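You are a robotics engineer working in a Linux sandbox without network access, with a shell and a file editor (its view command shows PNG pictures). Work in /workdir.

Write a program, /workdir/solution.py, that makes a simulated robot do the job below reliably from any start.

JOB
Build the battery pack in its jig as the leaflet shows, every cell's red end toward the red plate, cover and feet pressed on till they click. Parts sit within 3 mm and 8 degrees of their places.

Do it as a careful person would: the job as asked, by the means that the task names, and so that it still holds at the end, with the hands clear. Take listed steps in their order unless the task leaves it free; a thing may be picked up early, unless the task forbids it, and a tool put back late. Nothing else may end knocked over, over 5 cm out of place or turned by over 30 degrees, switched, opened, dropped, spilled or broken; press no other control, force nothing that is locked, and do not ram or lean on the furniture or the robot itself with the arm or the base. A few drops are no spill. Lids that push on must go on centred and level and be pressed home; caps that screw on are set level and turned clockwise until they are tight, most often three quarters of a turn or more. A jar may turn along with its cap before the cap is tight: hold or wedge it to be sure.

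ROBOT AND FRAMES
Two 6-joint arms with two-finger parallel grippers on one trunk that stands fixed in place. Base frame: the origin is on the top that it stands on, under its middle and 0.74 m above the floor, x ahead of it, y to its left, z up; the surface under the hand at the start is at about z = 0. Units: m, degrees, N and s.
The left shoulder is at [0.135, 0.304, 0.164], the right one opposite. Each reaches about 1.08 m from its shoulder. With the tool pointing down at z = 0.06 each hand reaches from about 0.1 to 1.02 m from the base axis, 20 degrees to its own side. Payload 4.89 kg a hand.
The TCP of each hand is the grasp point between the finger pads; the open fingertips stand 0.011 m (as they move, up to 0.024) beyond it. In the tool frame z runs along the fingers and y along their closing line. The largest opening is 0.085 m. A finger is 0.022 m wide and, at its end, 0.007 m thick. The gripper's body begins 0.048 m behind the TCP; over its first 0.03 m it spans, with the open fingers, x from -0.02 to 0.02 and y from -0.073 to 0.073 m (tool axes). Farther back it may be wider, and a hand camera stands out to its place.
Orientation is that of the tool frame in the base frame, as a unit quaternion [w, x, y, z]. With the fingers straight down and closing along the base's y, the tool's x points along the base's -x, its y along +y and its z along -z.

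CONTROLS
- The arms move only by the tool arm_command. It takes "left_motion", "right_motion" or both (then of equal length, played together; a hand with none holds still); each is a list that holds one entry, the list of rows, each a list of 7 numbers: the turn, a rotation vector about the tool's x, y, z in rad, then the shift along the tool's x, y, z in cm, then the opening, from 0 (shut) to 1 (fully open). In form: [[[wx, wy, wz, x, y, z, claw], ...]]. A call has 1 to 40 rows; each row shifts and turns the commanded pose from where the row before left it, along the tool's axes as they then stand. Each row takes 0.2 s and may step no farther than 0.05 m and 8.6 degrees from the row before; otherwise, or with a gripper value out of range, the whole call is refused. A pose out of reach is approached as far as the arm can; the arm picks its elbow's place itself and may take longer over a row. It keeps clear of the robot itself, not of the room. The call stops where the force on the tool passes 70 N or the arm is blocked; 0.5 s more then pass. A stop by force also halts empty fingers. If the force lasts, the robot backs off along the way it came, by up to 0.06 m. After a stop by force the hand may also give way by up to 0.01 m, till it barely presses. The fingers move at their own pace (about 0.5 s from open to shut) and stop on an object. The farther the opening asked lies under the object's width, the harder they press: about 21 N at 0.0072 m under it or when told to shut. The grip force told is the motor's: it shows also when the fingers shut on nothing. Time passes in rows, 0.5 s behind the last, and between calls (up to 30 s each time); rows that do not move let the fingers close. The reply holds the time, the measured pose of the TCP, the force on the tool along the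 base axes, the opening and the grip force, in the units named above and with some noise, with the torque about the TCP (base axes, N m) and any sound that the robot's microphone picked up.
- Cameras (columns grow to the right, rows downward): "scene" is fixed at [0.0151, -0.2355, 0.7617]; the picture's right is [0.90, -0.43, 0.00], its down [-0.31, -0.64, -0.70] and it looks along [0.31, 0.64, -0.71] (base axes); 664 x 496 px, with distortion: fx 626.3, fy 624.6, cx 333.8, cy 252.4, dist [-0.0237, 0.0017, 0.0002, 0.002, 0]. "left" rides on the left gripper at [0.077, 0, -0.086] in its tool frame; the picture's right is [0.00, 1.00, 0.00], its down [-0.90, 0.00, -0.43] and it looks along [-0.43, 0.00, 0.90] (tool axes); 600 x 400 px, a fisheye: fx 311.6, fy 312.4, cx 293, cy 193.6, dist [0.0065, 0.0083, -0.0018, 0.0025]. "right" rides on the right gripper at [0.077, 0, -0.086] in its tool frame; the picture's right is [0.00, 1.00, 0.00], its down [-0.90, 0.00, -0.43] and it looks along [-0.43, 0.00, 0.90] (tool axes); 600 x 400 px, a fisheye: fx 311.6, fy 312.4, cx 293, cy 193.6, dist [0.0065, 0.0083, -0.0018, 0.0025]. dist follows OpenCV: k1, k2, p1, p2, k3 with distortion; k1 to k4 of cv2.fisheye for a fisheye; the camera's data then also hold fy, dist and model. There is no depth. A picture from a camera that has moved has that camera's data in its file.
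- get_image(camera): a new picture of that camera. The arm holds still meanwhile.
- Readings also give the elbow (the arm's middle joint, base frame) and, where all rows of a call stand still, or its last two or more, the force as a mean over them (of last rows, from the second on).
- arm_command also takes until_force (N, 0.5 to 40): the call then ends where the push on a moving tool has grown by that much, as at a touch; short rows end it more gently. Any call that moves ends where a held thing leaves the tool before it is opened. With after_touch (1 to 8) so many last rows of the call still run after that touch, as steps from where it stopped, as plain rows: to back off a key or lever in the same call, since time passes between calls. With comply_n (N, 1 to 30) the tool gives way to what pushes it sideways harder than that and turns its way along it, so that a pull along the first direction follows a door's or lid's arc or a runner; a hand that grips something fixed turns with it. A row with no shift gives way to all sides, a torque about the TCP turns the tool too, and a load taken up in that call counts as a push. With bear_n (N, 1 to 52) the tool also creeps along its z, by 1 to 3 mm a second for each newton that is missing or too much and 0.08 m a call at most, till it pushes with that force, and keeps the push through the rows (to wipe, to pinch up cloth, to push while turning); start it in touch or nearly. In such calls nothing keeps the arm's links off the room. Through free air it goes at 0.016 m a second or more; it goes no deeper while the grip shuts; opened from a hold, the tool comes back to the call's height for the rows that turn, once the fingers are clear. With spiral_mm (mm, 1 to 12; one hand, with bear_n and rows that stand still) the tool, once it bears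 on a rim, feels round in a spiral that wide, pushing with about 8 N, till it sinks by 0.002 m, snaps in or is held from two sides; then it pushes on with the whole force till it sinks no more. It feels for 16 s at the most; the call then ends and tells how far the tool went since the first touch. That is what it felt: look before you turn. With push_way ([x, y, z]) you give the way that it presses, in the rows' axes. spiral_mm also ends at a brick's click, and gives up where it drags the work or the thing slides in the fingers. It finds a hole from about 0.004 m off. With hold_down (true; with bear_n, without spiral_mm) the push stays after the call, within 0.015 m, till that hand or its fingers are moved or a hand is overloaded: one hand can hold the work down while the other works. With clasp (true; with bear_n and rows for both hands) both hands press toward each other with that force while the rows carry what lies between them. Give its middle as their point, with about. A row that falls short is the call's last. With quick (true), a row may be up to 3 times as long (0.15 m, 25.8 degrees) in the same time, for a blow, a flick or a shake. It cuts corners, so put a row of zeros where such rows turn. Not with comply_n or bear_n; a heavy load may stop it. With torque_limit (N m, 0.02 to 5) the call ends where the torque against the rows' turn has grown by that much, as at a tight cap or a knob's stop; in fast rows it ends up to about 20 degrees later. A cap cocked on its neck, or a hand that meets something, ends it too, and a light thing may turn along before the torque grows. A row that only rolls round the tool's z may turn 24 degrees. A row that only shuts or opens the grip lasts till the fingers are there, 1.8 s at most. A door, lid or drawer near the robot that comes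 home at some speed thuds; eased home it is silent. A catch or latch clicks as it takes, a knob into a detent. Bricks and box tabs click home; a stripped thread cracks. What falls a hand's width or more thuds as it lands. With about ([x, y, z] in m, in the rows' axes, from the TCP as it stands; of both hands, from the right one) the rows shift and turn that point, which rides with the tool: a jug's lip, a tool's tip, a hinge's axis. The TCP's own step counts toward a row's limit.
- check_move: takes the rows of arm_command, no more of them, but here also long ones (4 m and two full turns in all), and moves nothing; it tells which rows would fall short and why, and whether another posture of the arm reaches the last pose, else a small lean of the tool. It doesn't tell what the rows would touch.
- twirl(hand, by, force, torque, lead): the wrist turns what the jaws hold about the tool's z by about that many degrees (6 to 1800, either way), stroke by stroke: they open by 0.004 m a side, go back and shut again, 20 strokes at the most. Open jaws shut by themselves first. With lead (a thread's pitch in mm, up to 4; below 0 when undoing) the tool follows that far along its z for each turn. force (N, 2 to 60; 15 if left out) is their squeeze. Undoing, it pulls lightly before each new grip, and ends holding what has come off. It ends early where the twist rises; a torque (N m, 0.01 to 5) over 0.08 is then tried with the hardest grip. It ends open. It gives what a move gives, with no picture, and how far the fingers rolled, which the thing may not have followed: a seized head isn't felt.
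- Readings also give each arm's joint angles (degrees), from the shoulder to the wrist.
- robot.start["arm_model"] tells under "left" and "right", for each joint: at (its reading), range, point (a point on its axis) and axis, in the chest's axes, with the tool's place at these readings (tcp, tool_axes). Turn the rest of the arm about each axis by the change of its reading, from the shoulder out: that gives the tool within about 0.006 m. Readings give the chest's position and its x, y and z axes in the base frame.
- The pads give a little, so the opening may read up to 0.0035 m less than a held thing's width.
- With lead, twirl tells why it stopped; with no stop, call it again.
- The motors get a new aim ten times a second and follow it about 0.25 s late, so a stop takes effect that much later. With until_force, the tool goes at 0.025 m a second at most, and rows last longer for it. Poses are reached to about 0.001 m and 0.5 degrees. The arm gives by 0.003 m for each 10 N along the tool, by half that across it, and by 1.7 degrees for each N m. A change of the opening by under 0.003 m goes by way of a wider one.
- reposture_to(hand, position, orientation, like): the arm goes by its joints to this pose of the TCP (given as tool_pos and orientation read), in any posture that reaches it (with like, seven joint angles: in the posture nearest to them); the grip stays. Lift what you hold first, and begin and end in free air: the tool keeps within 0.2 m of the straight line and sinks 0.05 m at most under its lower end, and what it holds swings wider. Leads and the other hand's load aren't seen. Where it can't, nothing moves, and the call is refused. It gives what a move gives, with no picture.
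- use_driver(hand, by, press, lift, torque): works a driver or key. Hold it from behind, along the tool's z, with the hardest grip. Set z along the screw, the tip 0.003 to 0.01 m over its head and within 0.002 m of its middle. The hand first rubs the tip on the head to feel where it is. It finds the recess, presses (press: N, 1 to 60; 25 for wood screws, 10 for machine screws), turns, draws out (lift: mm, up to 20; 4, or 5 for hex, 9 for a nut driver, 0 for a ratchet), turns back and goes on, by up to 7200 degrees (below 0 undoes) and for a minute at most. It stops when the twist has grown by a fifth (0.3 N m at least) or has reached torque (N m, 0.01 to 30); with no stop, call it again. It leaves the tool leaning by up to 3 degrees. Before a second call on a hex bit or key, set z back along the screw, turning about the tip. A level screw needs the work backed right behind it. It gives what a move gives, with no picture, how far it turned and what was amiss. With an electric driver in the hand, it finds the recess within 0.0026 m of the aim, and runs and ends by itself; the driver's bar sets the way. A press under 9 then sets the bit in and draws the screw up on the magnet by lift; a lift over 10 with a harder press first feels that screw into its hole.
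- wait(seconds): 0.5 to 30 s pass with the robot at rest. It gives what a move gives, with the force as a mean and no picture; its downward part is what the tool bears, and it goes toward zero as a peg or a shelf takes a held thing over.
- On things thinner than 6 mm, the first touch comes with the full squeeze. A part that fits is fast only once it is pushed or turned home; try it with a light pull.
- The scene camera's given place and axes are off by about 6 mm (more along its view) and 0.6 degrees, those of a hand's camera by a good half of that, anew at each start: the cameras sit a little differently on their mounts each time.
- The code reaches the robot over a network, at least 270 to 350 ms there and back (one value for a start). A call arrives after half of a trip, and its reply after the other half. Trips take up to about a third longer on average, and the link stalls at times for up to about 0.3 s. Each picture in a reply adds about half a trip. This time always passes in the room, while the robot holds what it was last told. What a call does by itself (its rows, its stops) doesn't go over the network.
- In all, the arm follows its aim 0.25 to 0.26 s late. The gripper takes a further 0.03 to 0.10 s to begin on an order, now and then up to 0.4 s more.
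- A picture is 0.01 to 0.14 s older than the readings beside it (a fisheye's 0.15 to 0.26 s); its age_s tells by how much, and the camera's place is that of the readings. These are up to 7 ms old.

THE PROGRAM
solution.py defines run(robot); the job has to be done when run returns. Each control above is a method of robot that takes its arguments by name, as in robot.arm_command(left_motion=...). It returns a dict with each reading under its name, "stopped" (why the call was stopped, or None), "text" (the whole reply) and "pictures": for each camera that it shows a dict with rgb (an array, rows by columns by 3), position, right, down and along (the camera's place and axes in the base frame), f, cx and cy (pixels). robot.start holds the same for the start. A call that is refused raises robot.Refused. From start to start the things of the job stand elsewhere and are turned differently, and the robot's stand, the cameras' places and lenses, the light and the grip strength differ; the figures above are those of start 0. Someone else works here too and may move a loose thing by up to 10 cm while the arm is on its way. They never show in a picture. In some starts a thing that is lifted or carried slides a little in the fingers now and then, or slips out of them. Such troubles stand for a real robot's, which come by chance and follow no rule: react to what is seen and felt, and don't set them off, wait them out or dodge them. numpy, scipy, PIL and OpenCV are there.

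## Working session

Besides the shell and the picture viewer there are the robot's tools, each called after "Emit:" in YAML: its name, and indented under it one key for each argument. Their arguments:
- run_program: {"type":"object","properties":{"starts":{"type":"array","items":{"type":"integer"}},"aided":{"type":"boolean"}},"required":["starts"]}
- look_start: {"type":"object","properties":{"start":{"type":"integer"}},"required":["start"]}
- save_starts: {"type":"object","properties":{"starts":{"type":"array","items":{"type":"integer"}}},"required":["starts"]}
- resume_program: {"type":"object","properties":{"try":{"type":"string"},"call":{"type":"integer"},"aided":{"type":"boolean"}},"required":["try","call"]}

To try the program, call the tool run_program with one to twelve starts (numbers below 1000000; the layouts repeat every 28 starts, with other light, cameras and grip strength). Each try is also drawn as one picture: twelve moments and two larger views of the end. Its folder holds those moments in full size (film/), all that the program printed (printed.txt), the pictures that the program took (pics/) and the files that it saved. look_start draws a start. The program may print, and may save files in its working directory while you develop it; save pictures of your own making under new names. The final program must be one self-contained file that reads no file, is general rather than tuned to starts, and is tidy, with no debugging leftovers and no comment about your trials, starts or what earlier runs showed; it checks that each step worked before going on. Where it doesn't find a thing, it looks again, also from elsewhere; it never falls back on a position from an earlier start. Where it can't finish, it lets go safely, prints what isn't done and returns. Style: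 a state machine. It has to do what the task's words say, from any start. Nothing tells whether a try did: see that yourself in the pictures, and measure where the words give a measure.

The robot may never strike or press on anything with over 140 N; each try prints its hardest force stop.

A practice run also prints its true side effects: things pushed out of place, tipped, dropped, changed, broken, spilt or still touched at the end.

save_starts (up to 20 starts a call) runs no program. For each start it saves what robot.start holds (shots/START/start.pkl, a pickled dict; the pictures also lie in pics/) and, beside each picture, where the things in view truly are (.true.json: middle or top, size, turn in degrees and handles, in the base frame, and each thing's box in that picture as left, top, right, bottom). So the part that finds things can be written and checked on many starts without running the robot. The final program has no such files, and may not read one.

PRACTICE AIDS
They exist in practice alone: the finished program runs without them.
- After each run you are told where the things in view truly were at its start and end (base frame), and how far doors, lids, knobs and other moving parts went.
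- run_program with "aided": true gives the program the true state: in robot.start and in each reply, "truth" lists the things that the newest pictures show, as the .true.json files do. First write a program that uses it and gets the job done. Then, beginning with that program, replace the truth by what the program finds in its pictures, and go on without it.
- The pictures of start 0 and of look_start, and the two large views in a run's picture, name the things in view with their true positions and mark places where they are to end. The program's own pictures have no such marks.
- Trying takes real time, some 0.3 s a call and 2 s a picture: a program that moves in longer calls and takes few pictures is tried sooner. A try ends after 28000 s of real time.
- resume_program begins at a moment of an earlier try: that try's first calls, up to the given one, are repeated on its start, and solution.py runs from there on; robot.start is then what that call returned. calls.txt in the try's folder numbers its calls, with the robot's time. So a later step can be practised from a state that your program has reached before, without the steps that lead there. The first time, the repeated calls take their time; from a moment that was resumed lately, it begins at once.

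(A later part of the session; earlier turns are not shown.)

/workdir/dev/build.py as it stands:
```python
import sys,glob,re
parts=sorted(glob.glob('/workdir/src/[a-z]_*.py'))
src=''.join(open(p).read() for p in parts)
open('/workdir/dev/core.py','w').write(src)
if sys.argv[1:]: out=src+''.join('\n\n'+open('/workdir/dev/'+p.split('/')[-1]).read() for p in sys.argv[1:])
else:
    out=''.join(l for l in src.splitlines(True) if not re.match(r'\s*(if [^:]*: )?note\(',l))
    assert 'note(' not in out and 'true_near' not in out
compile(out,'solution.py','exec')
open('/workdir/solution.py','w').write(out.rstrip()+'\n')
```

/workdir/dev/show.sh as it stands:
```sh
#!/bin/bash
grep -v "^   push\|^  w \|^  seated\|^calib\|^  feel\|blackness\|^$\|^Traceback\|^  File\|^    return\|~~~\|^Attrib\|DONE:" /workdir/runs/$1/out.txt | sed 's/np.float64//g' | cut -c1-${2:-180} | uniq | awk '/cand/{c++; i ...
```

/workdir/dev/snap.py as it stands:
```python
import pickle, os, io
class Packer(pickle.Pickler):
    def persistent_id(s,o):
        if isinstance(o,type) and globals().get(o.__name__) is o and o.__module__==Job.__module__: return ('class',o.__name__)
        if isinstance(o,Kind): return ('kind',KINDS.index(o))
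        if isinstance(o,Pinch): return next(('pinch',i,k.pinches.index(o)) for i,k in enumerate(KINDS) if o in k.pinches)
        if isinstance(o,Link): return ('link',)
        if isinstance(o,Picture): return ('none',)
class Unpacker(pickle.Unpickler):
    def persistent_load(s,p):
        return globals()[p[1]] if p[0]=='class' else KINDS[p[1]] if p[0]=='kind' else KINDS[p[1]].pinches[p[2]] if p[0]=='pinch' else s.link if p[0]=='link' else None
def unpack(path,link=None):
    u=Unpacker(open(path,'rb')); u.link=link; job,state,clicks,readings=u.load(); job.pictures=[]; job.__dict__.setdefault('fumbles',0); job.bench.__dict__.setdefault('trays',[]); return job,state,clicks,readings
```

Emit:
resume_program:
  try: "035_start5"
  call: 613
  aided: true

```text
start 5: the program ran to its end; ended at 1442 s after 122 calls; force stops 0; side effects: none; picture: runs/037_start5/film.png
truly, at the start (base frame, m): black contact plate middle [0.346, 0.442, 0.013], turned 20.0 degrees; blue contact plate middle [0.271, 0.414, 0.013], turned 20.0 degrees; yellow contact plate middle [0.383, 0.456, 0.013], turned 20.0 degrees; red contact plate middle [0.308, 0.428, 0.013], turned 20.0 degrees; green protection board middle [0.396, 0.24, 0.016], turned -88.0 degrees; white thermal fuse middle [0.421, 0.47, 0.013], turned -70.0 degrees; teal lithium cell middle [0.333, 0.335, 0.013], turned 2.0 degrees; teal lithium cell middle [0.335, 0.296, 0.013], turned 2.0 degrees; teal lithium cell middle [0.336, 0.257, 0.013], turned -178.0 degrees; teal lithium cell middle [0.338, 0.218, 0.013], turned 2.0 degrees; teal lithium cell middle [0.339, 0.179, 0.013], turned -178.0 degrees; teal lithium cell middle [0.341, 0.14, 0.013], turned 2.0 degrees; pack cover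 middle [0.468, 0.22, 0.009], turned -92.0 degrees; pack foot middle [0.475, 0.384, 0.006], turned -87.0 degrees; pack foot middle [0.476, 0.446, 0.006], turned -114.0 degrees; contact rack middle [0.346, 0.442, 0.005], turned -70.0 degrees
truly, at the end (base frame, m): green protection board middle [0.262, 0.255, 0.02], turned -90.0 degrees; pack cover middle [0.24, 0.22, 0.025], turned -90.0 degrees; pack foot middle [0.232, 0.318, 0.036], turned -78.0 degrees; pack foot middle [0.232, 0.122, 0.036], turned 158.0 degrees; green main board middle [0.445, -0.3, 0.018], turned -90.0 degrees; netbook leaflet middle [0.614, -0.28, 0.133], turned -90.0 degrees; board rest middle [0.445, -0.3, 0.006], turned -90.0 degrees; blue netbook chassis middle [0.288, -0.3, 0.014], turned -90.0 degrees; blower fan middle [0.378, -0.098, 0.005], turned -86.0 degrees; slim netbook battery middle [0.467, -0.055, 0.006], turned -90.0 degrees; copper heat sink middle [0.251, -0.06, 0.01], turned -90.0 degrees; blower fan middle [0.378, -0.012, 0.005], turned -94.0 degrees; heat sink rest middle [0.255, -0.06, 0.006], turned -90.0 degrees; grey netbook speaker middle [0.458, -0.505, 0.005], turned -95.0 degrees; card rest middle [0.282, -0.548, 0.006], turned -90.0 degrees
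The battery pack is built.
```

Emit:
resume_program:
  try: "035_start16"
  call: 607
  aided: true

```text
start 16: the program ran to its end; ended at 1285 s after 119 calls; force stops 0; side effects: none; picture: runs/038_start16/film.png
truly, at the start (base frame, m): black contact plate middle [0.28, 0.64, 0.013], turned -30.0 degrees; blue contact plate middle [0.211, 0.68, 0.013], turned -30.0 degrees; yellow contact plate middle [0.315, 0.62, 0.013], turned -30.0 degrees; red contact plate middle [0.246, 0.66, 0.013], turned -30.0 degrees; green protection board middle [0.406, 0.372, 0.016], turned -86.0 degrees; white thermal fuse middle [0.35, 0.6, 0.013], turned -120.0 degrees; teal lithium cell middle [0.341, 0.465, 0.013], turned 4.0 degrees; teal lithium cell middle [0.343, 0.426, 0.013], turned 4.0 degrees; teal lithium cell middle [0.346, 0.387, 0.013], turned -176.0 degrees; teal lithium cell middle [0.349, 0.348, 0.013], turned 4.0 degrees; teal lithium cell middle [0.352, 0.309, 0.013], turned -176.0 degrees; teal lithium cell middle [0.355, 0.27, 0.013], turned 4.0 degrees; pack cover middle [0.48, 0.414, 0.009], turned -89.0 degrees; pack foot middle [0.412, 0.661, 0.006], turned -72.0 degrees; pack foot middle [0.426, 0.715, 0.006], turned -64.0 degrees; netbook leaflet middle [0.614, -0.08, 0.133], turned -90.0 degrees
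truly, at the end (base frame, m): pack cover middle [0.24, 0.42, 0.025], turned -90.0 degrees; pack foot middle [0.232, 0.322, 0.036], turned -65.0 degrees; grey netbook speaker middle [0.458, -0.305, 0.005], turned -95.0 degrees; purple usb board middle [0.336, -0.406, 0.015], turned -90.0 degrees; grey netbook speaker middle [0.458, -0.385, 0.005], turned -85.0 degrees; card rest middle [0.282, -0.348, 0.006], turned -90.0 degrees; green main board middle [0.445, -0.1, 0.018], turned -90.0 degrees; board rest middle [0.445, -0.1, 0.006], turned -90.0 degrees; blue netbook chassis middle [0.288, -0.1, 0.014], turned -90.0 degrees; netbook leaflet middle [0.614, -0.08, 0.133], turned -90.0 degrees
The battery pack is built.
```

Emit:
resume_program:
  try: "035_start27"
  call: 629
  aided: true

```text
start 27: the program ran to its end; ended at 1267 s after 67 calls; force stops 0; side effects: none; picture: runs/039_start27/film.png
truly, at the start (base frame, m): black contact plate middle [0.308, 0.433, 0.013], turned 6.0 degrees; blue contact plate middle [0.229, 0.425, 0.013], turned 6.0 degrees; yellow contact plate middle [0.348, 0.437, 0.013], turned 6.0 degrees; red contact plate middle [0.269, 0.429, 0.013], turned 6.0 degrees; green protection board middle [0.401, 0.253, 0.016], turned -86.0 degrees; white thermal fuse middle [0.388, 0.441, 0.013], turned -84.0 degrees; teal lithium cell middle [0.336, 0.347, 0.013], turned 4.0 degrees; teal lithium cell middle [0.338, 0.308, 0.013], turned 4.0 degrees; teal lithium cell middle [0.341, 0.269, 0.013], turned -176.0 degrees; teal lithium cell middle [0.343, 0.23, 0.013], turned 4.0 degrees; teal lithium cell middle [0.346, 0.191, 0.013], turned -176.0 degrees; teal lithium cell middle [0.348, 0.152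, 0.013], turned 4.0 degrees; pack cover middle [0.464, 0.228, 0.009], turned -90.0 degrees; pack foot middle [0.454, 0.492, 0.006], turned -110.0 degrees; pack foot middle [0.444, 0.447, 0.006], turned -77.0 degrees; contact rack middle [0.308, 0.433, 0.005], turned -84.0 degrees
truly, at the end (base frame, m): black contact plate middle [0.237, 0.329, 0.018], turned 90.0 degrees; blue contact plate middle [0.236, 0.256, 0.018], turned -90.0 degrees; yellow contact plate middle [0.237, 0.184, 0.018], turned 90.0 degrees; red contact plate middle [0.237, 0.11, 0.018], turned -90.0 degrees; green protection board middle [0.262, 0.254, 0.02], turned -90.0 degrees; white thermal fuse middle [0.261, 0.151, 0.018], turned -90.0 degrees; teal lithium cell middle [0.226, 0.147, 0.018], turned -90.0 degrees; teal lithium cell middle [0.247, 0.147, 0.018], turned -90.0 degrees; teal lithium cell middle [0.248, 0.22, 0.018], turned -91.0 degrees; teal lithium cell middle [0.226, 0.293, 0.018], turned -90.0 degrees; teal lithium cell middle [0.247, 0.292, 0.018], turned -90.0 degrees; teal lithium cell middle [0.226, 0.22, 0.018], turned -90.0 degrees; pack cover middle [0.24, 0.22, 0.025], turned -90.0 degrees; pack foot middle [0.232, 0.122, 0.036], turned -26.0 degrees; pack foot middle [0.232, 0.318, 0.036], turned -21.0 degrees; green main board middle [0.445, -0.3, 0.018], turned -90.0 degrees
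The battery pack is built.
```

Emit:
resume_program:
  try: "035_start12"
  call: 102
  aided: true

```text
start 12: the program ran to its end; ended at 1336 s after 639 calls; force stops 0; side effects: none; picture: runs/040_start12/film.png
truly, at the start (base frame, m): black contact plate middle [0.276, 0.658, 0.013], turned -16.0 degrees; blue contact plate middle [0.199, 0.679, 0.013], turned -16.0 degrees; yellow contact plate middle [0.314, 0.647, 0.013], turned -16.0 degrees; red contact plate middle [0.237, 0.668, 0.013], turned -16.0 degrees; green protection board middle [0.4, 0.396, 0.016], turned -82.0 degrees; white thermal fuse middle [0.353, 0.636, 0.013], turned -106.0 degrees; teal lithium cell middle [0.329, 0.485, 0.013], turned 8.0 degrees; teal lithium cell middle [0.334, 0.446, 0.013], turned 8.0 degrees; teal lithium cell middle [0.339, 0.408, 0.013], turned -172.0 degrees; teal lithium cell middle [0.345, 0.369, 0.013], turned 8.0 degrees; teal lithium cell middle [0.35, 0.33, 0.013], turned -172.0 degrees; teal lithium cell middle [0.355, 0.292, 0.013], turned 8.0 degrees; pack cover middle [0.472, 0.42, 0.009], turned -90.0 degrees; pack foot middle [0.437, 0.625, 0.006], turned -56.0 degrees; pack foot middle [0.489, 0.674, 0.006], turned -113.0 degrees; netbook leaflet middle [0.614, -0.08, 0.133], turned -90.0 degrees
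truly, at the end (base frame, m): green protection board middle [0.261, 0.456, 0.02], turned -90.0 degrees; pack cover middle [0.24, 0.42, 0.025], turned -90.0 degrees; pack foot middle [0.232, 0.518, 0.036], turned -24.0 degrees; pack foot middle [0.232, 0.322, 0.036], turned 1.0 degrees; grey netbook speaker middle [0.458, -0.305, 0.005], turned -95.0 degrees; purple usb board middle [0.336, -0.406, 0.015], turned -90.0 degrees; grey netbook speaker middle [0.458, -0.385, 0.005], turned -85.0 degrees; green main board middle [0.445, -0.1, 0.018], turned -90.0 degrees; card rest middle [0.282, -0.348, 0.006], turned -90.0 degrees; board rest middle [0.445, -0.1, 0.006], turned -90.0 degrees; blue netbook chassis middle [0.288, -0.1, 0.014], turned -90.0 degrees; netbook leaflet middle [0.614, -0.08, 0.133], turned -90.0 degrees
GRASP: the red plate is not between the fingers
GRASP: the left arm was stopped: stopped in row 7 (left hand): the held thing left the tool; the commanded pose is now the measured one
CARRY: the left arm was stopped: stopped in row 7 (left hand): the held thing left the tool; the commanded pose is now the measured one
GRASP: the left arm was stopped: stopped in row 8 (left hand): the held thing left the tool; the commanded pose is now the measured one
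The battery pack is built.
```

```bash
cd /workdir; for d in $(ls -d runs/0{37,38,39,40}*); do echo == $d; dev/show.sh $(basename $d) 170 | head -50; done
```

```text
== runs/037_start5
/workdir/runs/035_start5/snap/613_PLAN.pkl
foot 1 left pinch 2 cost 4.1 drop 0.0 ['NoneType']
  hover [-0.1  0.3 17.9] 1.0 0.92 [('pack foo', [0, -1, -1], 90, 95.0)]
   cand foot [(0.89, [432, 268, 7], 0.0, 1), (0.89, [432, 268, 7], 0.0, 1), (0.7, [433, 268, 5], 1.0, 1)]
searched 3 []
foot 1 right pinch 1 cost 0.1 drop 0.0 ['NoneType']
  hover [ -0.4  -0.4 -24.9] 1.0 0.88 [('pack foo', [0, 0, 0], 90, 94.0)]
   cand foot [(0.87, [380, 387, 7], 0.0, 1), (0.87, [380, 387, 7], 0.0, 1), (0.8, [380, 387, 5], 0.3, 1)]
searched 3 []
foot 1 left pinch 1 cost 17.5 drop 6.5 ['NoneType']
  hover [-0.1  0.4 -1.5] 1.0 0.95 [('pack foo', [0, 0, 0], 90, 64.0)]
   cand foot [(0.91, [120, 143, 5], 1.0, 1), (0.89, [120, 143, 6], 1.0, 1), (0.89, [120, 143, 6], 1.0, 1)]
searched 3 []
foot 1 left pinch 0 cost 2.0 drop 0.0 ['Seat']
  hover [ 0.2  0.1 -0.3] 1.0 0.98 [('pack foo', [0, 0, 1], 0, -72.0)]
foot 2 left pinch 0 cost 2.7 drop 0.0 ['Seat']
  hover [-0.4  0.6  1.8] 1.0 0.99 [('pack foo', [0, -1, 1], 0, -114.0)]
!! The battery pack is built.
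== runs/038_start16
/workdir/runs/035_start16/snap/607_PLAN.pkl
foot 1 left pinch 2 cost 4.1 drop 0.0 ['NoneType']
  hover [-0.  -0.4 28.2] 1.0 0.91 [('pack foo', [-1, 0, 1], 90, -23.0)]
   cand foot [(0.89, [426, 714, 8], 1.0, 0), (0.89, [391, 587, 7], 0.0, 1), (0.89, [391, 587, 7], 0.0, 1)]
searched 3 []
foot 1 left pinch 1 cost 0.3 drop 0.0 ['NoneType']
  hover [ -0.2   0.2 -13.3] 1.0 0.88 [('pack foo', [0, -1, 0], 90, -22.0)]
   cand foot [(0.91, [426, 714, 9], 1.0, 0), (0.89, [421, 599, 7], -0.0, 1), (0.89, [421, 599, 7], -0.0, 1)]
searched 3 []
foot 1 left pinch 1 cost 12.7 drop 6.5 ['NoneType']
  hover [ 0.4 -0.7  1.5] 1.0 0.96 [('pack foo', [-1, 1, 0], 90, 69.0)]
   cand foot [(0.97, [244, 595, 5], 1.0, 1), (0.94, [244, 595, 6], 1.0, 1), (0.94, [244, 595, 6], 1.0, 1)]
searched 3 []
foot 1 left pinch 0 cost 0.5 drop 0.0 ['Seat']
  hover [0.2 0.3 2.6] 1.0 0.98 [('pack foo', [-1, 0, 1], 0, 71.0)]
foot 2 left pinch 0 cost 3.7 drop 0.0 ['Seat']
  hover [-0.4  0.2  1.1] 1.0 0.99 [('pack foo', [0, -1, 1], 0, -64.0)]
!! The battery pack is built.
== runs/039_start27
/workdir/runs/035_start27/snap/629_PLAN.pkl
cover right pinch 1 cost 13.9 drop 0.0 ['Seat']
  hover [ 0.4 -0.4  0.3] 1.0 0.97 [('pack cov', [-1, 0, 1], 28, -88.0)]
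foot 1 right pinch 0 cost 0.7 drop 0.0 ['Seat']
  hover [ 0.3  0.3 -0.5] 1.0 0.99 [('pack foo', [0, 1, 0], 0, -77.0)]
foot 2 right pinch 0 cost 2.5 drop 0.0 ['Seat']
  hover [ 0.2 -0.   0.3] 1.0 1.0 [('pack foo', [0, 1, 0], 0, -110.0)]
!! The battery pack is built.
== runs/040_start12
/workdir/runs/035_start12/snap/102_PLAN.pkl
red plate left pinch 0 cost 0.1 drop 0.0 ['NoneType']
  hover [ 0.  -0.   4.2] 1.0 0.91 [('teal lit', [0, 0, 0], 0, 8.0)]
   cand cell [(0.89, [403, 564, 9], 1.0, 1), (0.89, [403, 564, 9], 1.0, 1), (0.89, [403, 564, 9], 1.0, 1)]
searched 3 []
red plate left pinch 0 cost 0.2 drop 0.0 ['NoneType']
  hover [-0.2  0.2  1.1] 1.0 0.93 [('teal lit', [0, 0, 0], 0, -172.0)]
   cand cell [(0.89, [425, 684, 9], 1.0, 1), (0.89, [425, 684, 9], 1.0, 1), (0.89, [425, 684, 9], 1.0, 1)]
searched 3 []
red plate right pinch 3 cost 2.9 drop 0.0 ['Hold', 'Seat']
  hover [-1.3  0.2  0.4] 1.0 0.95 [('red cont', [0, 0, -1], 80, 11.0)]
!! GRASP: the red plate is not between the fingers
   cand red plate [(0.8, [294, 432, 7], 0.0, 1), (0.8, [288, 430, 4], 1.0, 0), (0.8, [288, 430, 3], 1.0, 0)]
searched 3 []
red plate left pinch 3 cost 4.4 drop 0.0 ['Hold', 'Seat']
  hover [-0.6 -0.8 34.2] 1.0 0.9 [('red cont', [0, 0, 0], 83, -1.0)]
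!! GRASP: the left arm was stopped: stopped in row 7 (left hand): the held thing left the tool; the commanded pose is now the measured one
   cand red plate [(0.84, [297, 431, 6], -0.4, 1), (0.7, [290, 430, 0], 1.0, 0), (0.67, [290, 429, 2], 1.0, 0)]
searched 3 []
red plate left pinch 3 cost 2.3 drop 0.0 ['Hold', 'Seat']
  hover [ 0.2 -0.   1.4] 1.0 0.96 [('red cont', [0, 0, 0], 111, -172.0)]
yellow plate left pinch 0 cost 1.8 drop 1.0 ['Seat']
  hover [ 0.8 -0.   4.9] 1.0 0.79 [('yellow c', [0, 0, 0], 0, -16.0)]
blue plate left pinch 0 cost 14.5 drop 0.5 ['Seat']
blue plate left pinch 1 cost 18.0 drop 7.5 ['Seat']
  hover [  0.5   0.2 -30.4] 1.0 0.82 [('blue con', [-1, -1, 0], 0, -16.0)]
board left pinch 0 cost 9.6 drop 8.0 ['Seat']
  hover [-0.   1.6  5.3] 1.0 0.85 [('green pr', [0, -1, 4], 0, -82.0)]
!! CARRY: the left arm was stopped: stopped in row 7 (left hand): the held thing left the tool; the commanded pose is now the measured one
   cand board [(0.74, [396, 396, 12], 0.1, 1), (0.47, [378, 463, 12], 0.1, 1), (0.4, [418, 402, 16], -0.4, 1)]
searched 3 []
board right pinch 1 cost 4.8 drop 0.0 ['Hold', 'Seat']
  hover [0. 1. 6.] 0.85 0.91 [('green pr', [3, 0, 0], 90, -74.0)]
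fuse left pinch 0 cost 5.3 drop 7.5 ['Seat']
  hover [ 0.6 -0.3 -5.3] 1.0 0.96 [('white th', [-1, 1, 0], 0, -106.0)]
back cell 1 left pinch 0 cost 3.6 drop 9.0 ['Seat']
  hover [-0.2  0.3  0.5] 1.0 0.94 [('teal lit', [0, 0, 0], 13, -180.0)]
!! GRASP: the left arm was stopped: stopped in row 8 (left hand): the held thing left the tool; the commanded pose is now the measured one
   cand cell [(0.88, [422, 681, 9], 1.0, 1), (0.88, [422, 681, 9], 1.0, 1), (0.88, [422, 681, 9], 1.0, 1)]
searched 3 []
back cell 1 left pinch 0 cost 3.6 drop 9.0 ['Seat']
  hover [ 0.   0.4 -1.4] 1.0 0.94 [('teal lit', [-1, 0, 0], 7, 179.0)]
back cell 2 left pinch 0 cost 3.8 drop 9.0 ['Seat']
  hover [-0.2  0.1  0.4] 1.0 0.97 [('teal lit', [0, 1, 0], 13, 30.0)]
back cell 3 left pinch 0 cost 3.5 drop 9.0 ['Seat']
  hover [0.1 1.7 2.8] 1.0 0.92 [('teal lit', [0, 0, 0], 0, -172.0)]
front cell 1 left pinch 0 cost 4.4 drop 9.0 ['Seat']
  hover [0.2 1.6 2.6] 1.0 0.96 [('teal lit', [0, 0, 0], 0, 8.0)]
front cell 2 left pinch 0 cost 5.0 drop 9.0 ['Seat']
  hover [0.4 0.8 7.2] 1.0 0.86 [('teal lit', [-1, 1, 0], 0, 8.0)]
```

```bash
cd /workdir; python3 dev/build.py snap.py hook.py
```

```text
(no output)
```

Emit:
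run_program:
  starts: [140,142,143,145,146,147,148,150,155,156,160,162]

```text
start 140: the program ran to its end; ended at 1638 s after 636 calls; force stops 0; side effects: none; picture: runs/041_start140/film.png
truly, at the start (base frame, m): black contact plate middle [0.273, 0.422, 0.013], turned -6.0 degrees; blue contact plate middle [0.194, 0.43, 0.013], turned -6.0 degrees; yellow contact plate middle [0.313, 0.418, 0.013], turned -6.0 degrees; red contact plate middle [0.233, 0.426, 0.013], turned -6.0 degrees; green protection board middle [0.391, 0.225, 0.016], turned -85.0 degrees; white thermal fuse middle [0.353, 0.414, 0.013], turned -96.0 degrees; teal lithium cell middle [0.324, 0.317, 0.013], turned 5.0 degrees; teal lithium cell middle [0.327, 0.278, 0.013], turned 5.0 degrees; teal lithium cell middle [0.331, 0.239, 0.013], turned -175.0 degrees; teal lithium cell middle [0.334, 0.2, 0.013], turned 5.0 degrees; teal lithium cell middle [0.338, 0.161, 0.013], turned -175.0 degrees; teal lithium cell middle [0.341, 0.123, 0.013], turned 5.0 degrees; pack cover middle [0.472, 0.194, 0.009], turned -86.0 degrees; pack foot middle [0.497, 0.338, 0.006], turned -93.0 degrees; pack foot middle [0.395, 0.528, 0.006], turned -101.0 degrees; contact rack middle [0.273, 0.422, 0.005], turned -96.0 degrees
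truly, at the end (base frame, m): black contact plate middle [0.236, 0.33, 0.018], turned -90.0 degrees; blue contact plate middle [0.236, 0.257, 0.018], turned -90.0 degrees; yellow contact plate middle [0.237, 0.184, 0.018], turned -90.0 degrees; red contact plate middle [0.236, 0.111, 0.018], turned -90.0 degrees; green protection board middle [0.262, 0.255, 0.02], turned -90.0 degrees; white thermal fuse middle [0.261, 0.152, 0.018], turned -90.0 degrees; teal lithium cell middle [0.248, 0.221, 0.018], turned -90.0 degrees; teal lithium cell middle [0.247, 0.147, 0.018], turned -90.0 degrees; teal lithium cell middle [0.226, 0.293, 0.018], turned -90.0 degrees; teal lithium cell middle [0.226, 0.22, 0.018], turned -90.0 degrees; teal lithium cell middle [0.248, 0.293, 0.018], turned -90.0 degrees; teal lithium cell middle [0.226, 0.147, 0.018], turned -90.0 degrees; pack cover middle [0.24, 0.22, 0.025], turned -90.0 degrees; pack foot middle [0.232, 0.318, 0.036], turned -61.0 degrees; pack foot middle [0.232, 0.122, 0.036], turned -29.0 degrees; green main board middle [0.445, -0.3, 0.018], turned -90.0 degrees
PRESS: the black plate is not in its seat
PLAN: no grip takes the black plate to its seat
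PLAN: no grip takes the black plate to its seat
PLAN: no grip takes the black plate to its seat
DISLODGE: the black plate cannot be reached with the fingertips
The battery pack is built.

start 142: the program ran to its end; ended at 813 s after 470 calls; force stops 0; side effects: none; picture: runs/041_start142/film.png
truly, at the start (base frame, m): black contact plate middle [0.32, 0.421, 0.013], turned -11.0 degrees; blue contact plate middle [0.241, 0.436, 0.013], turned -11.0 degrees; yellow contact plate middle [0.359, 0.414, 0.013], turned -11.0 degrees; red contact plate middle [0.281, 0.428, 0.013], turned -11.0 degrees; green protection board middle [0.4, 0.165, 0.016], turned -94.0 degrees; white thermal fuse middle [0.398, 0.406, 0.013], turned -101.0 degrees; teal lithium cell middle [0.347, 0.266, 0.013], turned -4.0 degrees; teal lithium cell middle [0.345, 0.227, 0.013], turned -4.0 degrees; teal lithium cell middle [0.342, 0.188, 0.013], turned 176.0 degrees; teal lithium cell middle [0.34, 0.149, 0.013], turned -4.0 degrees; teal lithium cell middle [0.337, 0.11, 0.013], turned 176.0 degrees; teal lithium cell middle [0.335, 0.071, 0.013], turned -4.0 degrees; pack cover middle [0.472, 0.22, 0.009], turned -90.0 degrees; pack foot middle [0.416, 0.343, 0.006], turned -93.0 degrees; pack foot middle [0.467, 0.38, 0.006], turned -65.0 degrees; contact rack middle [0.32, 0.421, 0.005], turned -101.0 degrees
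truly, at the end (base frame, m): black contact plate middle [0.236, 0.329, 0.018], turned 90.0 degrees; blue contact plate middle [0.237, 0.256, 0.018], turned -90.0 degrees; yellow contact plate middle [0.237, 0.184, 0.018], turned 90.0 degrees; red contact plate middle [0.237, 0.11, 0.018], turned -90.0 degrees; green protection board middle [0.262, 0.254, 0.02], turned -90.0 degrees; white thermal fuse middle [0.262, 0.151, 0.018], turned -90.0 degrees; teal lithium cell middle [0.248, 0.22, 0.018], turned -90.0 degrees; teal lithium cell middle [0.247, 0.147, 0.018], turned -90.0 degrees; teal lithium cell middle [0.226, 0.292, 0.018], turned -90.0 degrees; teal lithium cell middle [0.226, 0.22, 0.018], turned -90.0 degrees; teal lithium cell middle [0.247, 0.292, 0.018], turned -90.0 degrees; teal lithium cell middle [0.226, 0.147, 0.018], turned -90.0 degrees; pack cover middle [0.24, 0.22, 0.025], turned -90.0 degrees; pack foot middle [0.232, 0.318, 0.036], turned -104.0 degrees; pack foot middle [0.232, 0.122, 0.036], turned -32.0 degrees; green main board middle [0.445, -0.3, 0.018], turned -90.0 degrees
The battery pack is built.

start 143: the program ran to its end; ended at 881 s after 502 calls; force stops 0; side effects: none; picture: runs/041_start143/film.png
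truly, at the start (base frame, m): black contact plate middle [0.341, 0.459, 0.013], turned 20.0 degrees; blue contact plate middle [0.266, 0.431, 0.013], turned 20.0 degrees; yellow contact plate middle [0.378, 0.473, 0.013], turned 20.0 degrees; red contact plate middle [0.303, 0.445, 0.013], turned 20.0 degrees; green protection board middle [0.409, 0.225, 0.016], turned -92.0 degrees; white thermal fuse middle [0.416, 0.487, 0.013], turned -70.0 degrees; teal lithium cell middle [0.354, 0.325, 0.013], turned -2.0 degrees; teal lithium cell middle [0.352, 0.286, 0.013], turned -2.0 degrees; teal lithium cell middle [0.351, 0.247, 0.013], turned 178.0 degrees; teal lithium cell middle [0.349, 0.208, 0.013], turned -2.0 degrees; teal lithium cell middle [0.347, 0.169, 0.013], turned 178.0 degrees; teal lithium cell middle [0.346, 0.13, 0.013], turned -2.0 degrees; pack cover middle [0.473, 0.215, 0.009], turned -91.0 degrees; pack foot middle [0.496, 0.376, 0.006], turned -100.0 degrees; pack foot middle [0.486, 0.502, 0.006], turned -89.0 degrees; contact rack middle [0.341, 0.459, 0.005], turned -70.0 degrees
truly, at the end (base frame, m): black contact plate middle [0.237, 0.329, 0.018], turned 90.0 degrees; blue contact plate middle [0.237, 0.257, 0.018], turned 90.0 degrees; yellow contact plate middle [0.237, 0.184, 0.018], turned 90.0 degrees; red contact plate middle [0.237, 0.111, 0.018], turned -90.0 degrees; green protection board middle [0.262, 0.256, 0.02], turned -90.0 degrees; white thermal fuse middle [0.262, 0.153, 0.018], turned -90.0 degrees; teal lithium cell middle [0.248, 0.148, 0.018], turned -90.0 degrees; teal lithium cell middle [0.226, 0.293, 0.018], turned -90.0 degrees; teal lithium cell middle [0.247, 0.221, 0.018], turned -90.0 degrees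; teal lithium cell middle [0.226, 0.148, 0.018], turned -90.0 degrees; pack cover middle [0.24, 0.22, 0.025], turned -90.0 degrees; pack foot middle [0.232, 0.318, 0.036], turned -44.0 degrees; pack foot middle [0.232, 0.122, 0.036], turned -12.0 degrees; green main board middle [0.445, -0.3, 0.018], turned -90.0 degrees; netbook leaflet middle [0.614, -0.28, 0.133], turned -90.0 degrees; board rest middle [0.445, -0.3, 0.006], turned -90.0 degrees
The battery pack is built.

start 145: the program ran to its end; ended at 830 s after 494 calls; force stops 0; side effects: none; picture: runs/041_start145/film.png
truly, at the start (base frame, m): black contact plate middle [0.346, 0.442, 0.013], turned 20.0 degrees; blue contact plate middle [0.271, 0.414, 0.013], turned 20.0 degrees; yellow contact plate middle [0.383, 0.456, 0.013], turned 20.0 degrees; red contact plate middle [0.308, 0.428, 0.013], turned 20.0 degrees; green protection board middle [0.396, 0.24, 0.016], turned -88.0 degrees; white thermal fuse middle [0.421, 0.47, 0.013], turned -70.0 degrees; teal lithium cell middle [0.333, 0.335, 0.013], turned 2.0 degrees; teal lithium cell middle [0.335, 0.296, 0.013], turned 2.0 degrees; teal lithium cell middle [0.336, 0.257, 0.013], turned -178.0 degrees; teal lithium cell middle [0.338, 0.218, 0.013], turned 2.0 degrees; teal lithium cell middle [0.339, 0.179, 0.013], turned -178.0 degrees; teal lithium cell middle [0.341, 0.14, 0.013], turned 2.0 degrees; pack cover middle [0.468, 0.22, 0.009], turned -92.0 degrees; pack foot middle [0.475, 0.384, 0.006], turned -87.0 degrees; pack foot middle [0.476, 0.446, 0.006], turned -114.0 degrees; blower fan middle [0.378, -0.012, 0.005], turned -94.0 degrees
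truly, at the end (base frame, m): black contact plate middle [0.236, 0.33, 0.018], turned 90.0 degrees; blue contact plate middle [0.236, 0.257, 0.018], turned 90.0 degrees; yellow contact plate middle [0.237, 0.184, 0.018], turned 90.0 degrees; red contact plate middle [0.237, 0.111, 0.018], turned -90.0 degrees; green protection board middle [0.261, 0.255, 0.02], turned -90.0 degrees; white thermal fuse middle [0.262, 0.153, 0.018], turned -90.0 degrees; teal lithium cell middle [0.226, 0.148, 0.018], turned -90.0 degrees; teal lithium cell middle [0.248, 0.147, 0.018], turned -90.0 degrees; teal lithium cell middle [0.248, 0.22, 0.018], turned -90.0 degrees; teal lithium cell middle [0.226, 0.293, 0.018], turned -90.0 degrees; teal lithium cell middle [0.247, 0.293, 0.018], turned -90.0 degrees; teal lithium cell middle [0.226, 0.221, 0.018], turned -90.0 degrees; pack cover middle [0.24, 0.22, 0.025], turned -90.0 degrees; pack foot middle [0.232, 0.318, 0.036], turned -70.0 degrees; pack foot middle [0.232, 0.122, 0.036], turned -168.0 degrees; green main board middle [0.445, -0.3, 0.018], turned -90.0 degrees
The battery pack is built.

start 146: the program ran to its end; ended at 841 s after 482 calls; force stops 0; side effects: none; picture: runs/041_start146/film.png
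truly, at the start (base frame, m): black contact plate middle [0.32, 0.465, 0.013], turned -18.0 degrees; blue contact plate middle [0.243, 0.489, 0.013], turned -18.0 degrees; yellow contact plate middle [0.358, 0.453, 0.013], turned -18.0 degrees; red contact plate middle [0.282, 0.477, 0.013], turned -18.0 degrees; green protection board middle [0.405, 0.247, 0.016], turned -94.0 degrees; white thermal fuse middle [0.396, 0.441, 0.013], turned -108.0 degrees; teal lithium cell middle [0.353, 0.348, 0.013], turned -4.0 degrees; teal lithium cell middle [0.35, 0.309, 0.013], turned -4.0 degrees; teal lithium cell middle [0.348, 0.27, 0.013], turned 176.0 degrees; teal lithium cell middle [0.345, 0.231, 0.013], turned -4.0 degrees; teal lithium cell middle [0.342, 0.192, 0.013], turned 176.0 degrees; teal lithium cell middle [0.34, 0.153, 0.013], turned -4.0 degrees; pack cover middle [0.472, 0.22, 0.009], turned -90.0 degrees; pack foot middle [0.471, 0.372, 0.006], turned -93.0 degrees; pack foot middle [0.459, 0.401, 0.006], turned -93.0 degrees; contact rack middle [0.32, 0.465, 0.005], turned -108.0 degrees
truly, at the end (base frame, m): black contact plate middle [0.236, 0.33, 0.018], turned 90.0 degrees; blue contact plate middle [0.236, 0.257, 0.018], turned -90.0 degrees; yellow contact plate middle [0.237, 0.184, 0.018], turned -90.0 degrees; red contact plate middle [0.237, 0.111, 0.018], turned -90.0 degrees; green protection board middle [0.261, 0.255, 0.02], turned -90.0 degrees; teal lithium cell middle [0.248, 0.148, 0.018], turned -90.0 degrees; teal lithium cell middle [0.248, 0.22, 0.018], turned -90.0 degrees; teal lithium cell middle [0.226, 0.22, 0.018], turned -90.0 degrees; teal lithium cell middle [0.248, 0.293, 0.018], turned -90.0 degrees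; teal lithium cell middle [0.226, 0.147, 0.018], turned -90.0 degrees; pack cover middle [0.24, 0.22, 0.025], turned -90.0 degrees; pack foot middle [0.232, 0.318, 0.036], turned -77.0 degrees; pack foot middle [0.232, 0.122, 0.036], turned -132.0 degrees; green main board middle [0.445, -0.3, 0.018], turned -90.0 degrees; netbook leaflet middle [0.614, -0.28, 0.133], turned -90.0 degrees; board rest middle [0.445, -0.3, 0.006], turned -90.0 degrees
The battery pack is built.

start 147: the program ran to its end; ended at 887 s after 544 calls; force stops 0; side effects: none; picture: runs/041_start147/film.png
truly, at the start (base frame, m): black contact plate middle [0.341, 0.443, 0.013], turned 1.0 degrees; blue contact plate middle [0.261, 0.442, 0.013], turned 1.0 degrees; yellow contact plate middle [0.381, 0.444, 0.013], turned 1.0 degrees; red contact plate middle [0.301, 0.442, 0.013], turned 1.0 degrees; green protection board middle [0.388, 0.256, 0.016], turned -87.0 degrees; white thermal fuse middle [0.421, 0.444, 0.013], turned -89.0 degrees; teal lithium cell middle [0.325, 0.35, 0.013], turned 3.0 degrees; teal lithium cell middle [0.327, 0.312, 0.013], turned 3.0 degrees; teal lithium cell middle [0.329, 0.273, 0.013], turned -177.0 degrees; teal lithium cell middle [0.33, 0.234, 0.013], turned 3.0 degrees; teal lithium cell middle [0.332, 0.195, 0.013], turned -177.0 degrees; teal lithium cell middle [0.334, 0.156, 0.013], turned 3.0 degrees; pack cover middle [0.452, 0.248, 0.009], turned -92.0 degrees; pack foot middle [0.475, 0.406, 0.006], turned -62.0 degrees; pack foot middle [0.438, 0.512, 0.006], turned -66.0 degrees; slim netbook battery middle [0.467, -0.055, 0.006], turned -90.0 degrees
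truly, at the end (base frame, m): green protection board middle [0.261, 0.255, 0.02], turned -90.0 degrees; teal lithium cell middle [0.226, 0.148, 0.018], turned -90.0 degrees; teal lithium cell middle [0.226, 0.221, 0.018], turned -90.0 degrees; teal lithium cell middle [0.247, 0.22, 0.018], turned -91.0 degrees; teal lithium cell middle [0.247, 0.148, 0.018], turned -90.0 degrees; teal lithium cell middle [0.247, 0.293, 0.018], turned -90.0 degrees; teal lithium cell middle [0.225, 0.293, 0.018], turned -90.0 degrees; pack cover middle [0.24, 0.22, 0.025], turned -90.0 degrees; pack foot middle [0.232, 0.318, 0.036], turned -30.0 degrees; pack foot middle [0.232, 0.122, 0.036], turned 7.0 degrees; green main board middle [0.445, -0.3, 0.018], turned -90.0 degrees; netbook leaflet middle [0.614, -0.28, 0.133], turned -90.0 degrees; board rest middle [0.445, -0.3, 0.006], turned -90.0 degrees; blue netbook chassis middle [0.288, -0.3, 0.014], turned -90.0 degrees; blower fan middle [0.378, -0.098, 0.005], turned -86.0 degrees; slim netbook battery middle [0.467, -0.055, 0.006], turned -90.0 degrees
APPROACH: the cover is not where it was seen
The battery pack is built.

start 148: the program ran to its end; ended at 998 s after 587 calls; force stops 0; side effects: none; picture: runs/041_start148/film.png
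truly, at the start (base frame, m): black contact plate middle [0.245, 0.43, 0.013], turned 26.0 degrees; blue contact plate middle [0.173, 0.395, 0.013], turned 26.0 degrees; yellow contact plate middle [0.281, 0.447, 0.013], turned 26.0 degrees; red contact plate middle [0.209, 0.412, 0.013], turned 26.0 degrees; green protection board middle [0.385, 0.195, 0.016], turned -92.0 degrees; white thermal fuse middle [0.317, 0.465, 0.013], turned -64.0 degrees; teal lithium cell middle [0.329, 0.294, 0.013], turned -2.0 degrees; teal lithium cell middle [0.328, 0.255, 0.013], turned -2.0 degrees; teal lithium cell middle [0.327, 0.216, 0.013], turned 178.0 degrees; teal lithium cell middle [0.325, 0.177, 0.013], turned -2.0 degrees; teal lithium cell middle [0.324, 0.138, 0.013], turned 178.0 degrees; teal lithium cell middle [0.323, 0.099, 0.013], turned -2.0 degrees; pack cover middle [0.462, 0.256, 0.009], turned -84.0 degrees; pack foot middle [0.395, 0.349, 0.006], turned -107.0 degrees; pack foot middle [0.395, 0.506, 0.006], turned -124.0 degrees; contact rack middle [0.245, 0.43, 0.005], turned -64.0 degrees
truly, at the end (base frame, m): black contact plate middle [0.237, 0.329, 0.018], turned 90.0 degrees; blue contact plate middle [0.237, 0.256, 0.018], turned 90.0 degrees; yellow contact plate middle [0.236, 0.184, 0.018], turned 90.0 degrees; red contact plate middle [0.236, 0.111, 0.018], turned -90.0 degrees; green protection board middle [0.262, 0.255, 0.02], turned -90.0 degrees; teal lithium cell middle [0.226, 0.148, 0.018], turned -90.0 degrees; teal lithium cell middle [0.226, 0.22, 0.018], turned -90.0 degrees; teal lithium cell middle [0.247, 0.22, 0.018], turned -90.0 degrees; teal lithium cell middle [0.247, 0.147, 0.018], turned -90.0 degrees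; teal lithium cell middle [0.248, 0.293, 0.018], turned -90.0 degrees; teal lithium cell middle [0.226, 0.293, 0.018], turned -90.0 degrees; pack cover middle [0.24, 0.22, 0.025], turned -90.0 degrees; pack foot middle [0.232, 0.318, 0.036], turned -112.0 degrees; pack foot middle [0.232, 0.122, 0.036], turned -52.0 degrees; green main board middle [0.445, -0.3, 0.018], turned -90.0 degrees; netbook leaflet middle [0.614, -0.28, 0.133], turned -90.0 degrees
CARRY: the right arm was stopped: stopped in row 9 (right hand): the held thing left the tool; the commanded pose is now the measured one
GRASP: the right arm was stopped: stopped in row 7 (right hand): the held thing left the tool; the commanded pose is now the measured one
The battery pack is built.

start 150: the program ran to its end; ended at 814 s after 459 calls; force stops 0; side effects: none; picture: runs/041_start150/film.png
truly, at the start (base frame, m): black contact plate middle [0.342, 0.459, 0.013], turned 24.0 degrees; blue contact plate middle [0.269, 0.426, 0.013], turned 24.0 degrees; yellow contact plate middle [0.378, 0.475, 0.013], turned 24.0 degrees; red contact plate middle [0.305, 0.442, 0.013], turned 24.0 degrees; green protection board middle [0.401, 0.235, 0.016], turned -91.0 degrees; white thermal fuse middle [0.415, 0.492, 0.013], turned -66.0 degrees; teal lithium cell middle [0.344, 0.333, 0.013], turned -1.0 degrees; teal lithium cell middle [0.343, 0.294, 0.013], turned -1.0 degrees; teal lithium cell middle [0.342, 0.255, 0.013], turned 179.0 degrees; teal lithium cell middle [0.342, 0.216, 0.013], turned -1.0 degrees; teal lithium cell middle [0.341, 0.177, 0.013], turned 179.0 degrees; teal lithium cell middle [0.34, 0.138, 0.013], turned -1.0 degrees; pack cover middle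 [0.47, 0.247, 0.009], turned -90.0 degrees; pack foot middle [0.498, 0.417, 0.006], turned -108.0 degrees; pack foot middle [0.513, 0.469, 0.006], turned -90.0 degrees; contact rack middle [0.342, 0.459, 0.005], turned -66.0 degrees
truly, at the end (base frame, m): black contact plate middle [0.237, 0.329, 0.018], turned 90.0 degrees; blue contact plate middle [0.237, 0.257, 0.018], turned 90.0 degrees; yellow contact plate middle [0.236, 0.184, 0.018], turned 90.0 degrees; red contact plate middle [0.237, 0.11, 0.018], turned -90.0 degrees; green protection board middle [0.262, 0.255, 0.02], turned -90.0 degrees; white thermal fuse middle [0.262, 0.152, 0.018], turned -89.0 degrees; teal lithium cell middle [0.226, 0.148, 0.018], turned -90.0 degrees; teal lithium cell middle [0.247, 0.147, 0.018], turned -90.0 degrees; teal lithium cell middle [0.248, 0.22, 0.018], turned -90.0 degrees; teal lithium cell middle [0.226, 0.293, 0.018], turned -90.0 degrees; teal lithium cell middle [0.247, 0.293, 0.018], turned -90.0 degrees; teal lithium cell middle [0.226, 0.221, 0.018], turned -90.0 degrees; pack cover middle [0.24, 0.22, 0.025], turned -90.0 degrees; pack foot middle [0.232, 0.318, 0.036], turned -67.0 degrees; pack foot middle [0.233, 0.122, 0.036], turned -138.0 degrees; green main board middle [0.445, -0.3, 0.018], turned -90.0 degrees
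GRASP: the right arm was stopped: stopped in row 7 (right hand): the held thing left the tool; the commanded pose is now the measured one
The battery pack is built.

start 155: the program ran to its end; ended at 1107 s after 592 calls; force stops 0; side effects: none; picture: runs/041_start155/film.png
truly, at the start (base frame, m): black contact plate middle [0.242, 0.684, 0.013], turned 7.0 degrees; blue contact plate middle [0.162, 0.674, 0.013], turned 7.0 degrees; yellow contact plate middle [0.281, 0.689, 0.013], turned 7.0 degrees; red contact plate middle [0.202, 0.679, 0.013], turned 7.0 degrees; green protection board middle [0.394, 0.443, 0.016], turned -96.0 degrees; white thermal fuse middle [0.321, 0.695, 0.013], turned -83.0 degrees; teal lithium cell middle [0.345, 0.546, 0.013], turned -6.0 degrees; teal lithium cell middle [0.341, 0.508, 0.013], turned -6.0 degrees; teal lithium cell middle [0.337, 0.469, 0.013], turned 174.0 degrees; teal lithium cell middle [0.333, 0.43, 0.013], turned -6.0 degrees; teal lithium cell middle [0.329, 0.391, 0.013], turned 174.0 degrees; teal lithium cell middle [0.324, 0.352, 0.013], turned -6.0 degrees; pack cover middle [0.465, 0.405, 0.009], turned -92.0 degrees; pack foot middle [0.409, 0.701, 0.006], turned -111.0 degrees; pack foot middle [0.465, 0.695, 0.006], turned -122.0 degrees; contact rack middle [0.242, 0.684, 0.005], turned -83.0 degrees
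truly, at the end (base frame, m): green protection board middle [0.262, 0.456, 0.02], turned -90.0 degrees; pack cover middle [0.24, 0.42, 0.025], turned -90.0 degrees; pack foot middle [0.232, 0.322, 0.036], turned -77.0 degrees; pack foot middle [0.232, 0.518, 0.036], turned -11.0 degrees; grey netbook speaker middle [0.458, -0.305, 0.005], turned -95.0 degrees; purple usb board middle [0.336, -0.406, 0.015], turned -90.0 degrees; grey netbook speaker middle [0.458, -0.385, 0.005], turned -85.0 degrees; card rest middle [0.282, -0.348, 0.006], turned -90.0 degrees; green main board middle [0.445, -0.1, 0.018], turned -90.0 degrees; board rest middle [0.445, -0.1, 0.006], turned -90.0 degrees; blue netbook chassis middle [0.288, -0.1, 0.014], turned -90.0 degrees; netbook leaflet middle [0.614, -0.08, 0.133], turned -90.0 degrees
CARRY: the left arm cannot take the blue plate there
CARRY: the left arm cannot take the board there
GRASP: the board is not between the fingers
GRASP: the board is not between the fingers
The battery pack is built.

start 156: the program ran to its end; ended at 899 s after 490 calls; force stops 0; side effects: none; picture: runs/041_start156/film.png
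truly, at the start (base frame, m): black contact plate middle [0.28, 0.64, 0.013], turned -30.0 degrees; blue contact plate middle [0.211, 0.68, 0.013], turned -30.0 degrees; yellow contact plate middle [0.315, 0.62, 0.013], turned -30.0 degrees; red contact plate middle [0.246, 0.66, 0.013], turned -30.0 degrees; green protection board middle [0.406, 0.372, 0.016], turned -86.0 degrees; white thermal fuse middle [0.35, 0.6, 0.013], turned -120.0 degrees; teal lithium cell middle [0.341, 0.465, 0.013], turned 4.0 degrees; teal lithium cell middle [0.343, 0.426, 0.013], turned 4.0 degrees; teal lithium cell middle [0.346, 0.387, 0.013], turned -176.0 degrees; teal lithium cell middle [0.349, 0.348, 0.013], turned 4.0 degrees; teal lithium cell middle [0.352, 0.309, 0.013], turned -176.0 degrees; teal lithium cell middle [0.355, 0.27, 0.013], turned 4.0 degrees; pack cover middle [0.48, 0.414, 0.009], turned -89.0 degrees; pack foot middle [0.412, 0.661, 0.006], turned -72.0 degrees; pack foot middle [0.426, 0.715, 0.006], turned -64.0 degrees; blower fan middle [0.378, 0.102, 0.005], turned -86.0 degrees
truly, at the end (base frame, m): green protection board middle [0.262, 0.455, 0.02], turned -90.0 degrees; pack cover middle [0.24, 0.42, 0.025], turned -90.0 degrees; pack foot middle [0.233, 0.322, 0.036], turned -30.0 degrees; grey netbook speaker middle [0.458, -0.305, 0.005], turned -95.0 degrees; purple usb board middle [0.336, -0.406, 0.015], turned -90.0 degrees; grey netbook speaker middle [0.458, -0.385, 0.005], turned -85.0 degrees; card rest middle [0.282, -0.348, 0.006], turned -90.0 degrees; green main board middle [0.445, -0.1, 0.018], turned -90.0 degrees; board rest middle [0.445, -0.1, 0.006], turned -90.0 degrees; blue netbook chassis middle [0.288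, -0.1, 0.014], turned -90.0 degrees; netbook leaflet middle [0.614, -0.08, 0.133], turned -90.0 degrees
The battery pack is built.

start 160: the program ran to its end; ended at 868 s after 479 calls; force stops 0; side effects: none; picture: runs/041_start160/film.png
truly, at the start (base frame, m): black contact plate middle [0.273, 0.657, 0.013], turned -14.0 degrees; blue contact plate middle [0.196, 0.677, 0.013], turned -14.0 degrees; yellow contact plate middle [0.312, 0.647, 0.013], turned -14.0 degrees; red contact plate middle [0.234, 0.667, 0.013], turned -14.0 degrees; green protection board middle [0.405, 0.432, 0.016], turned -96.0 degrees; white thermal fuse middle [0.351, 0.637, 0.013], turned -104.0 degrees; teal lithium cell middle [0.356, 0.535, 0.013], turned -6.0 degrees; teal lithium cell middle [0.352, 0.496, 0.013], turned -6.0 degrees; teal lithium cell middle [0.348, 0.457, 0.013], turned 174.0 degrees; teal lithium cell middle [0.344, 0.419, 0.013], turned -6.0 degrees; teal lithium cell middle [0.34, 0.38, 0.013], turned 174.0 degrees; teal lithium cell middle [0.336, 0.341, 0.013], turned -6.0 degrees; pack cover middle [0.472, 0.42, 0.009], turned -90.0 degrees; pack foot middle [0.43, 0.699, 0.006], turned -64.0 degrees; pack foot middle [0.478, 0.654, 0.006], turned -55.0 degrees; netbook leaflet middle [0.614, -0.08, 0.133], turned -90.0 degrees
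truly, at the end (base frame, m): green protection board middle [0.262, 0.455, 0.02], turned -90.0 degrees; pack cover middle [0.24, 0.42, 0.025], turned -90.0 degrees; pack foot middle [0.232, 0.322, 0.036], turned -31.0 degrees; pack foot middle [0.232, 0.518, 0.036], turned 103.0 degrees; grey netbook speaker middle [0.458, -0.305, 0.005], turned -95.0 degrees; grey netbook speaker middle [0.458, -0.385, 0.005], turned -85.0 degrees; purple usb board middle [0.336, -0.406, 0.015], turned -90.0 degrees; green main board middle [0.445, -0.1, 0.018], turned -90.0 degrees; card rest middle [0.282, -0.348, 0.006], turned -90.0 degrees; board rest middle [0.445, -0.1, 0.006], turned -90.0 degrees; blue netbook chassis middle [0.288, -0.1, 0.014], turned -90.0 degrees; netbook leaflet middle [0.614, -0.08, 0.133], turned -90.0 degrees
The battery pack is built.

start 162: the program ran to its end; ended at 1049 s after 565 calls; force stops 0; side effects: none; picture: runs/041_start162/film.png
truly, at the start (base frame, m): black contact plate middle [0.263, 0.678, 0.013], turned 5.0 degrees; blue contact plate middle [0.184, 0.671, 0.013], turned 5.0 degrees; yellow contact plate middle [0.303, 0.682, 0.013], turned 5.0 degrees; red contact plate middle [0.223, 0.675, 0.013], turned 5.0 degrees; green protection board middle [0.403, 0.385, 0.016], turned -97.0 degrees; white thermal fuse middle [0.343, 0.685, 0.013], turned -85.0 degrees; teal lithium cell middle [0.357, 0.489, 0.013], turned -7.0 degrees; teal lithium cell middle [0.352, 0.45, 0.013], turned -7.0 degrees; teal lithium cell middle [0.347, 0.412, 0.013], turned 173.0 degrees; teal lithium cell middle [0.342, 0.373, 0.013], turned -7.0 degrees; teal lithium cell middle [0.338, 0.334, 0.013], turned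 173.0 degrees; teal lithium cell middle [0.333, 0.295, 0.013], turned -7.0 degrees; pack cover middle [0.472, 0.42, 0.009], turned -90.0 degrees; pack foot middle [0.414, 0.673, 0.006], turned -64.0 degrees; pack foot middle [0.401, 0.721, 0.006], turned -67.0 degrees; contact rack middle [0.263, 0.678, 0.005], turned -85.0 degrees
truly, at the end (base frame, m): green protection board middle [0.261, 0.455, 0.02], turned -90.0 degrees; pack cover middle [0.24, 0.42, 0.025], turned -90.0 degrees; pack foot middle [0.233, 0.322, 0.036], turned -29.0 degrees; grey netbook speaker middle [0.458, -0.305, 0.005], turned -95.0 degrees; purple usb board middle [0.336, -0.406, 0.015], turned -90.0 degrees; grey netbook speaker middle [0.458, -0.385, 0.005], turned -85.0 degrees; card rest middle [0.282, -0.348, 0.006], turned -90.0 degrees; green main board middle [0.445, -0.1, 0.018], turned -90.0 degrees; board rest middle [0.445, -0.1, 0.006], turned -90.0 degrees; blue netbook chassis middle [0.288, -0.1, 0.014], turned -90.0 degrees; netbook leaflet middle [0.614, -0.08, 0.133], turned -90.0 degrees
CHECK: the blue plate does not look right in its seat
PLAN: no grip takes the blue plate to its seat
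APPROACH: the cover is not where it was seen
PLAN: no grip takes the cover to its seat
The battery pack is built.
```

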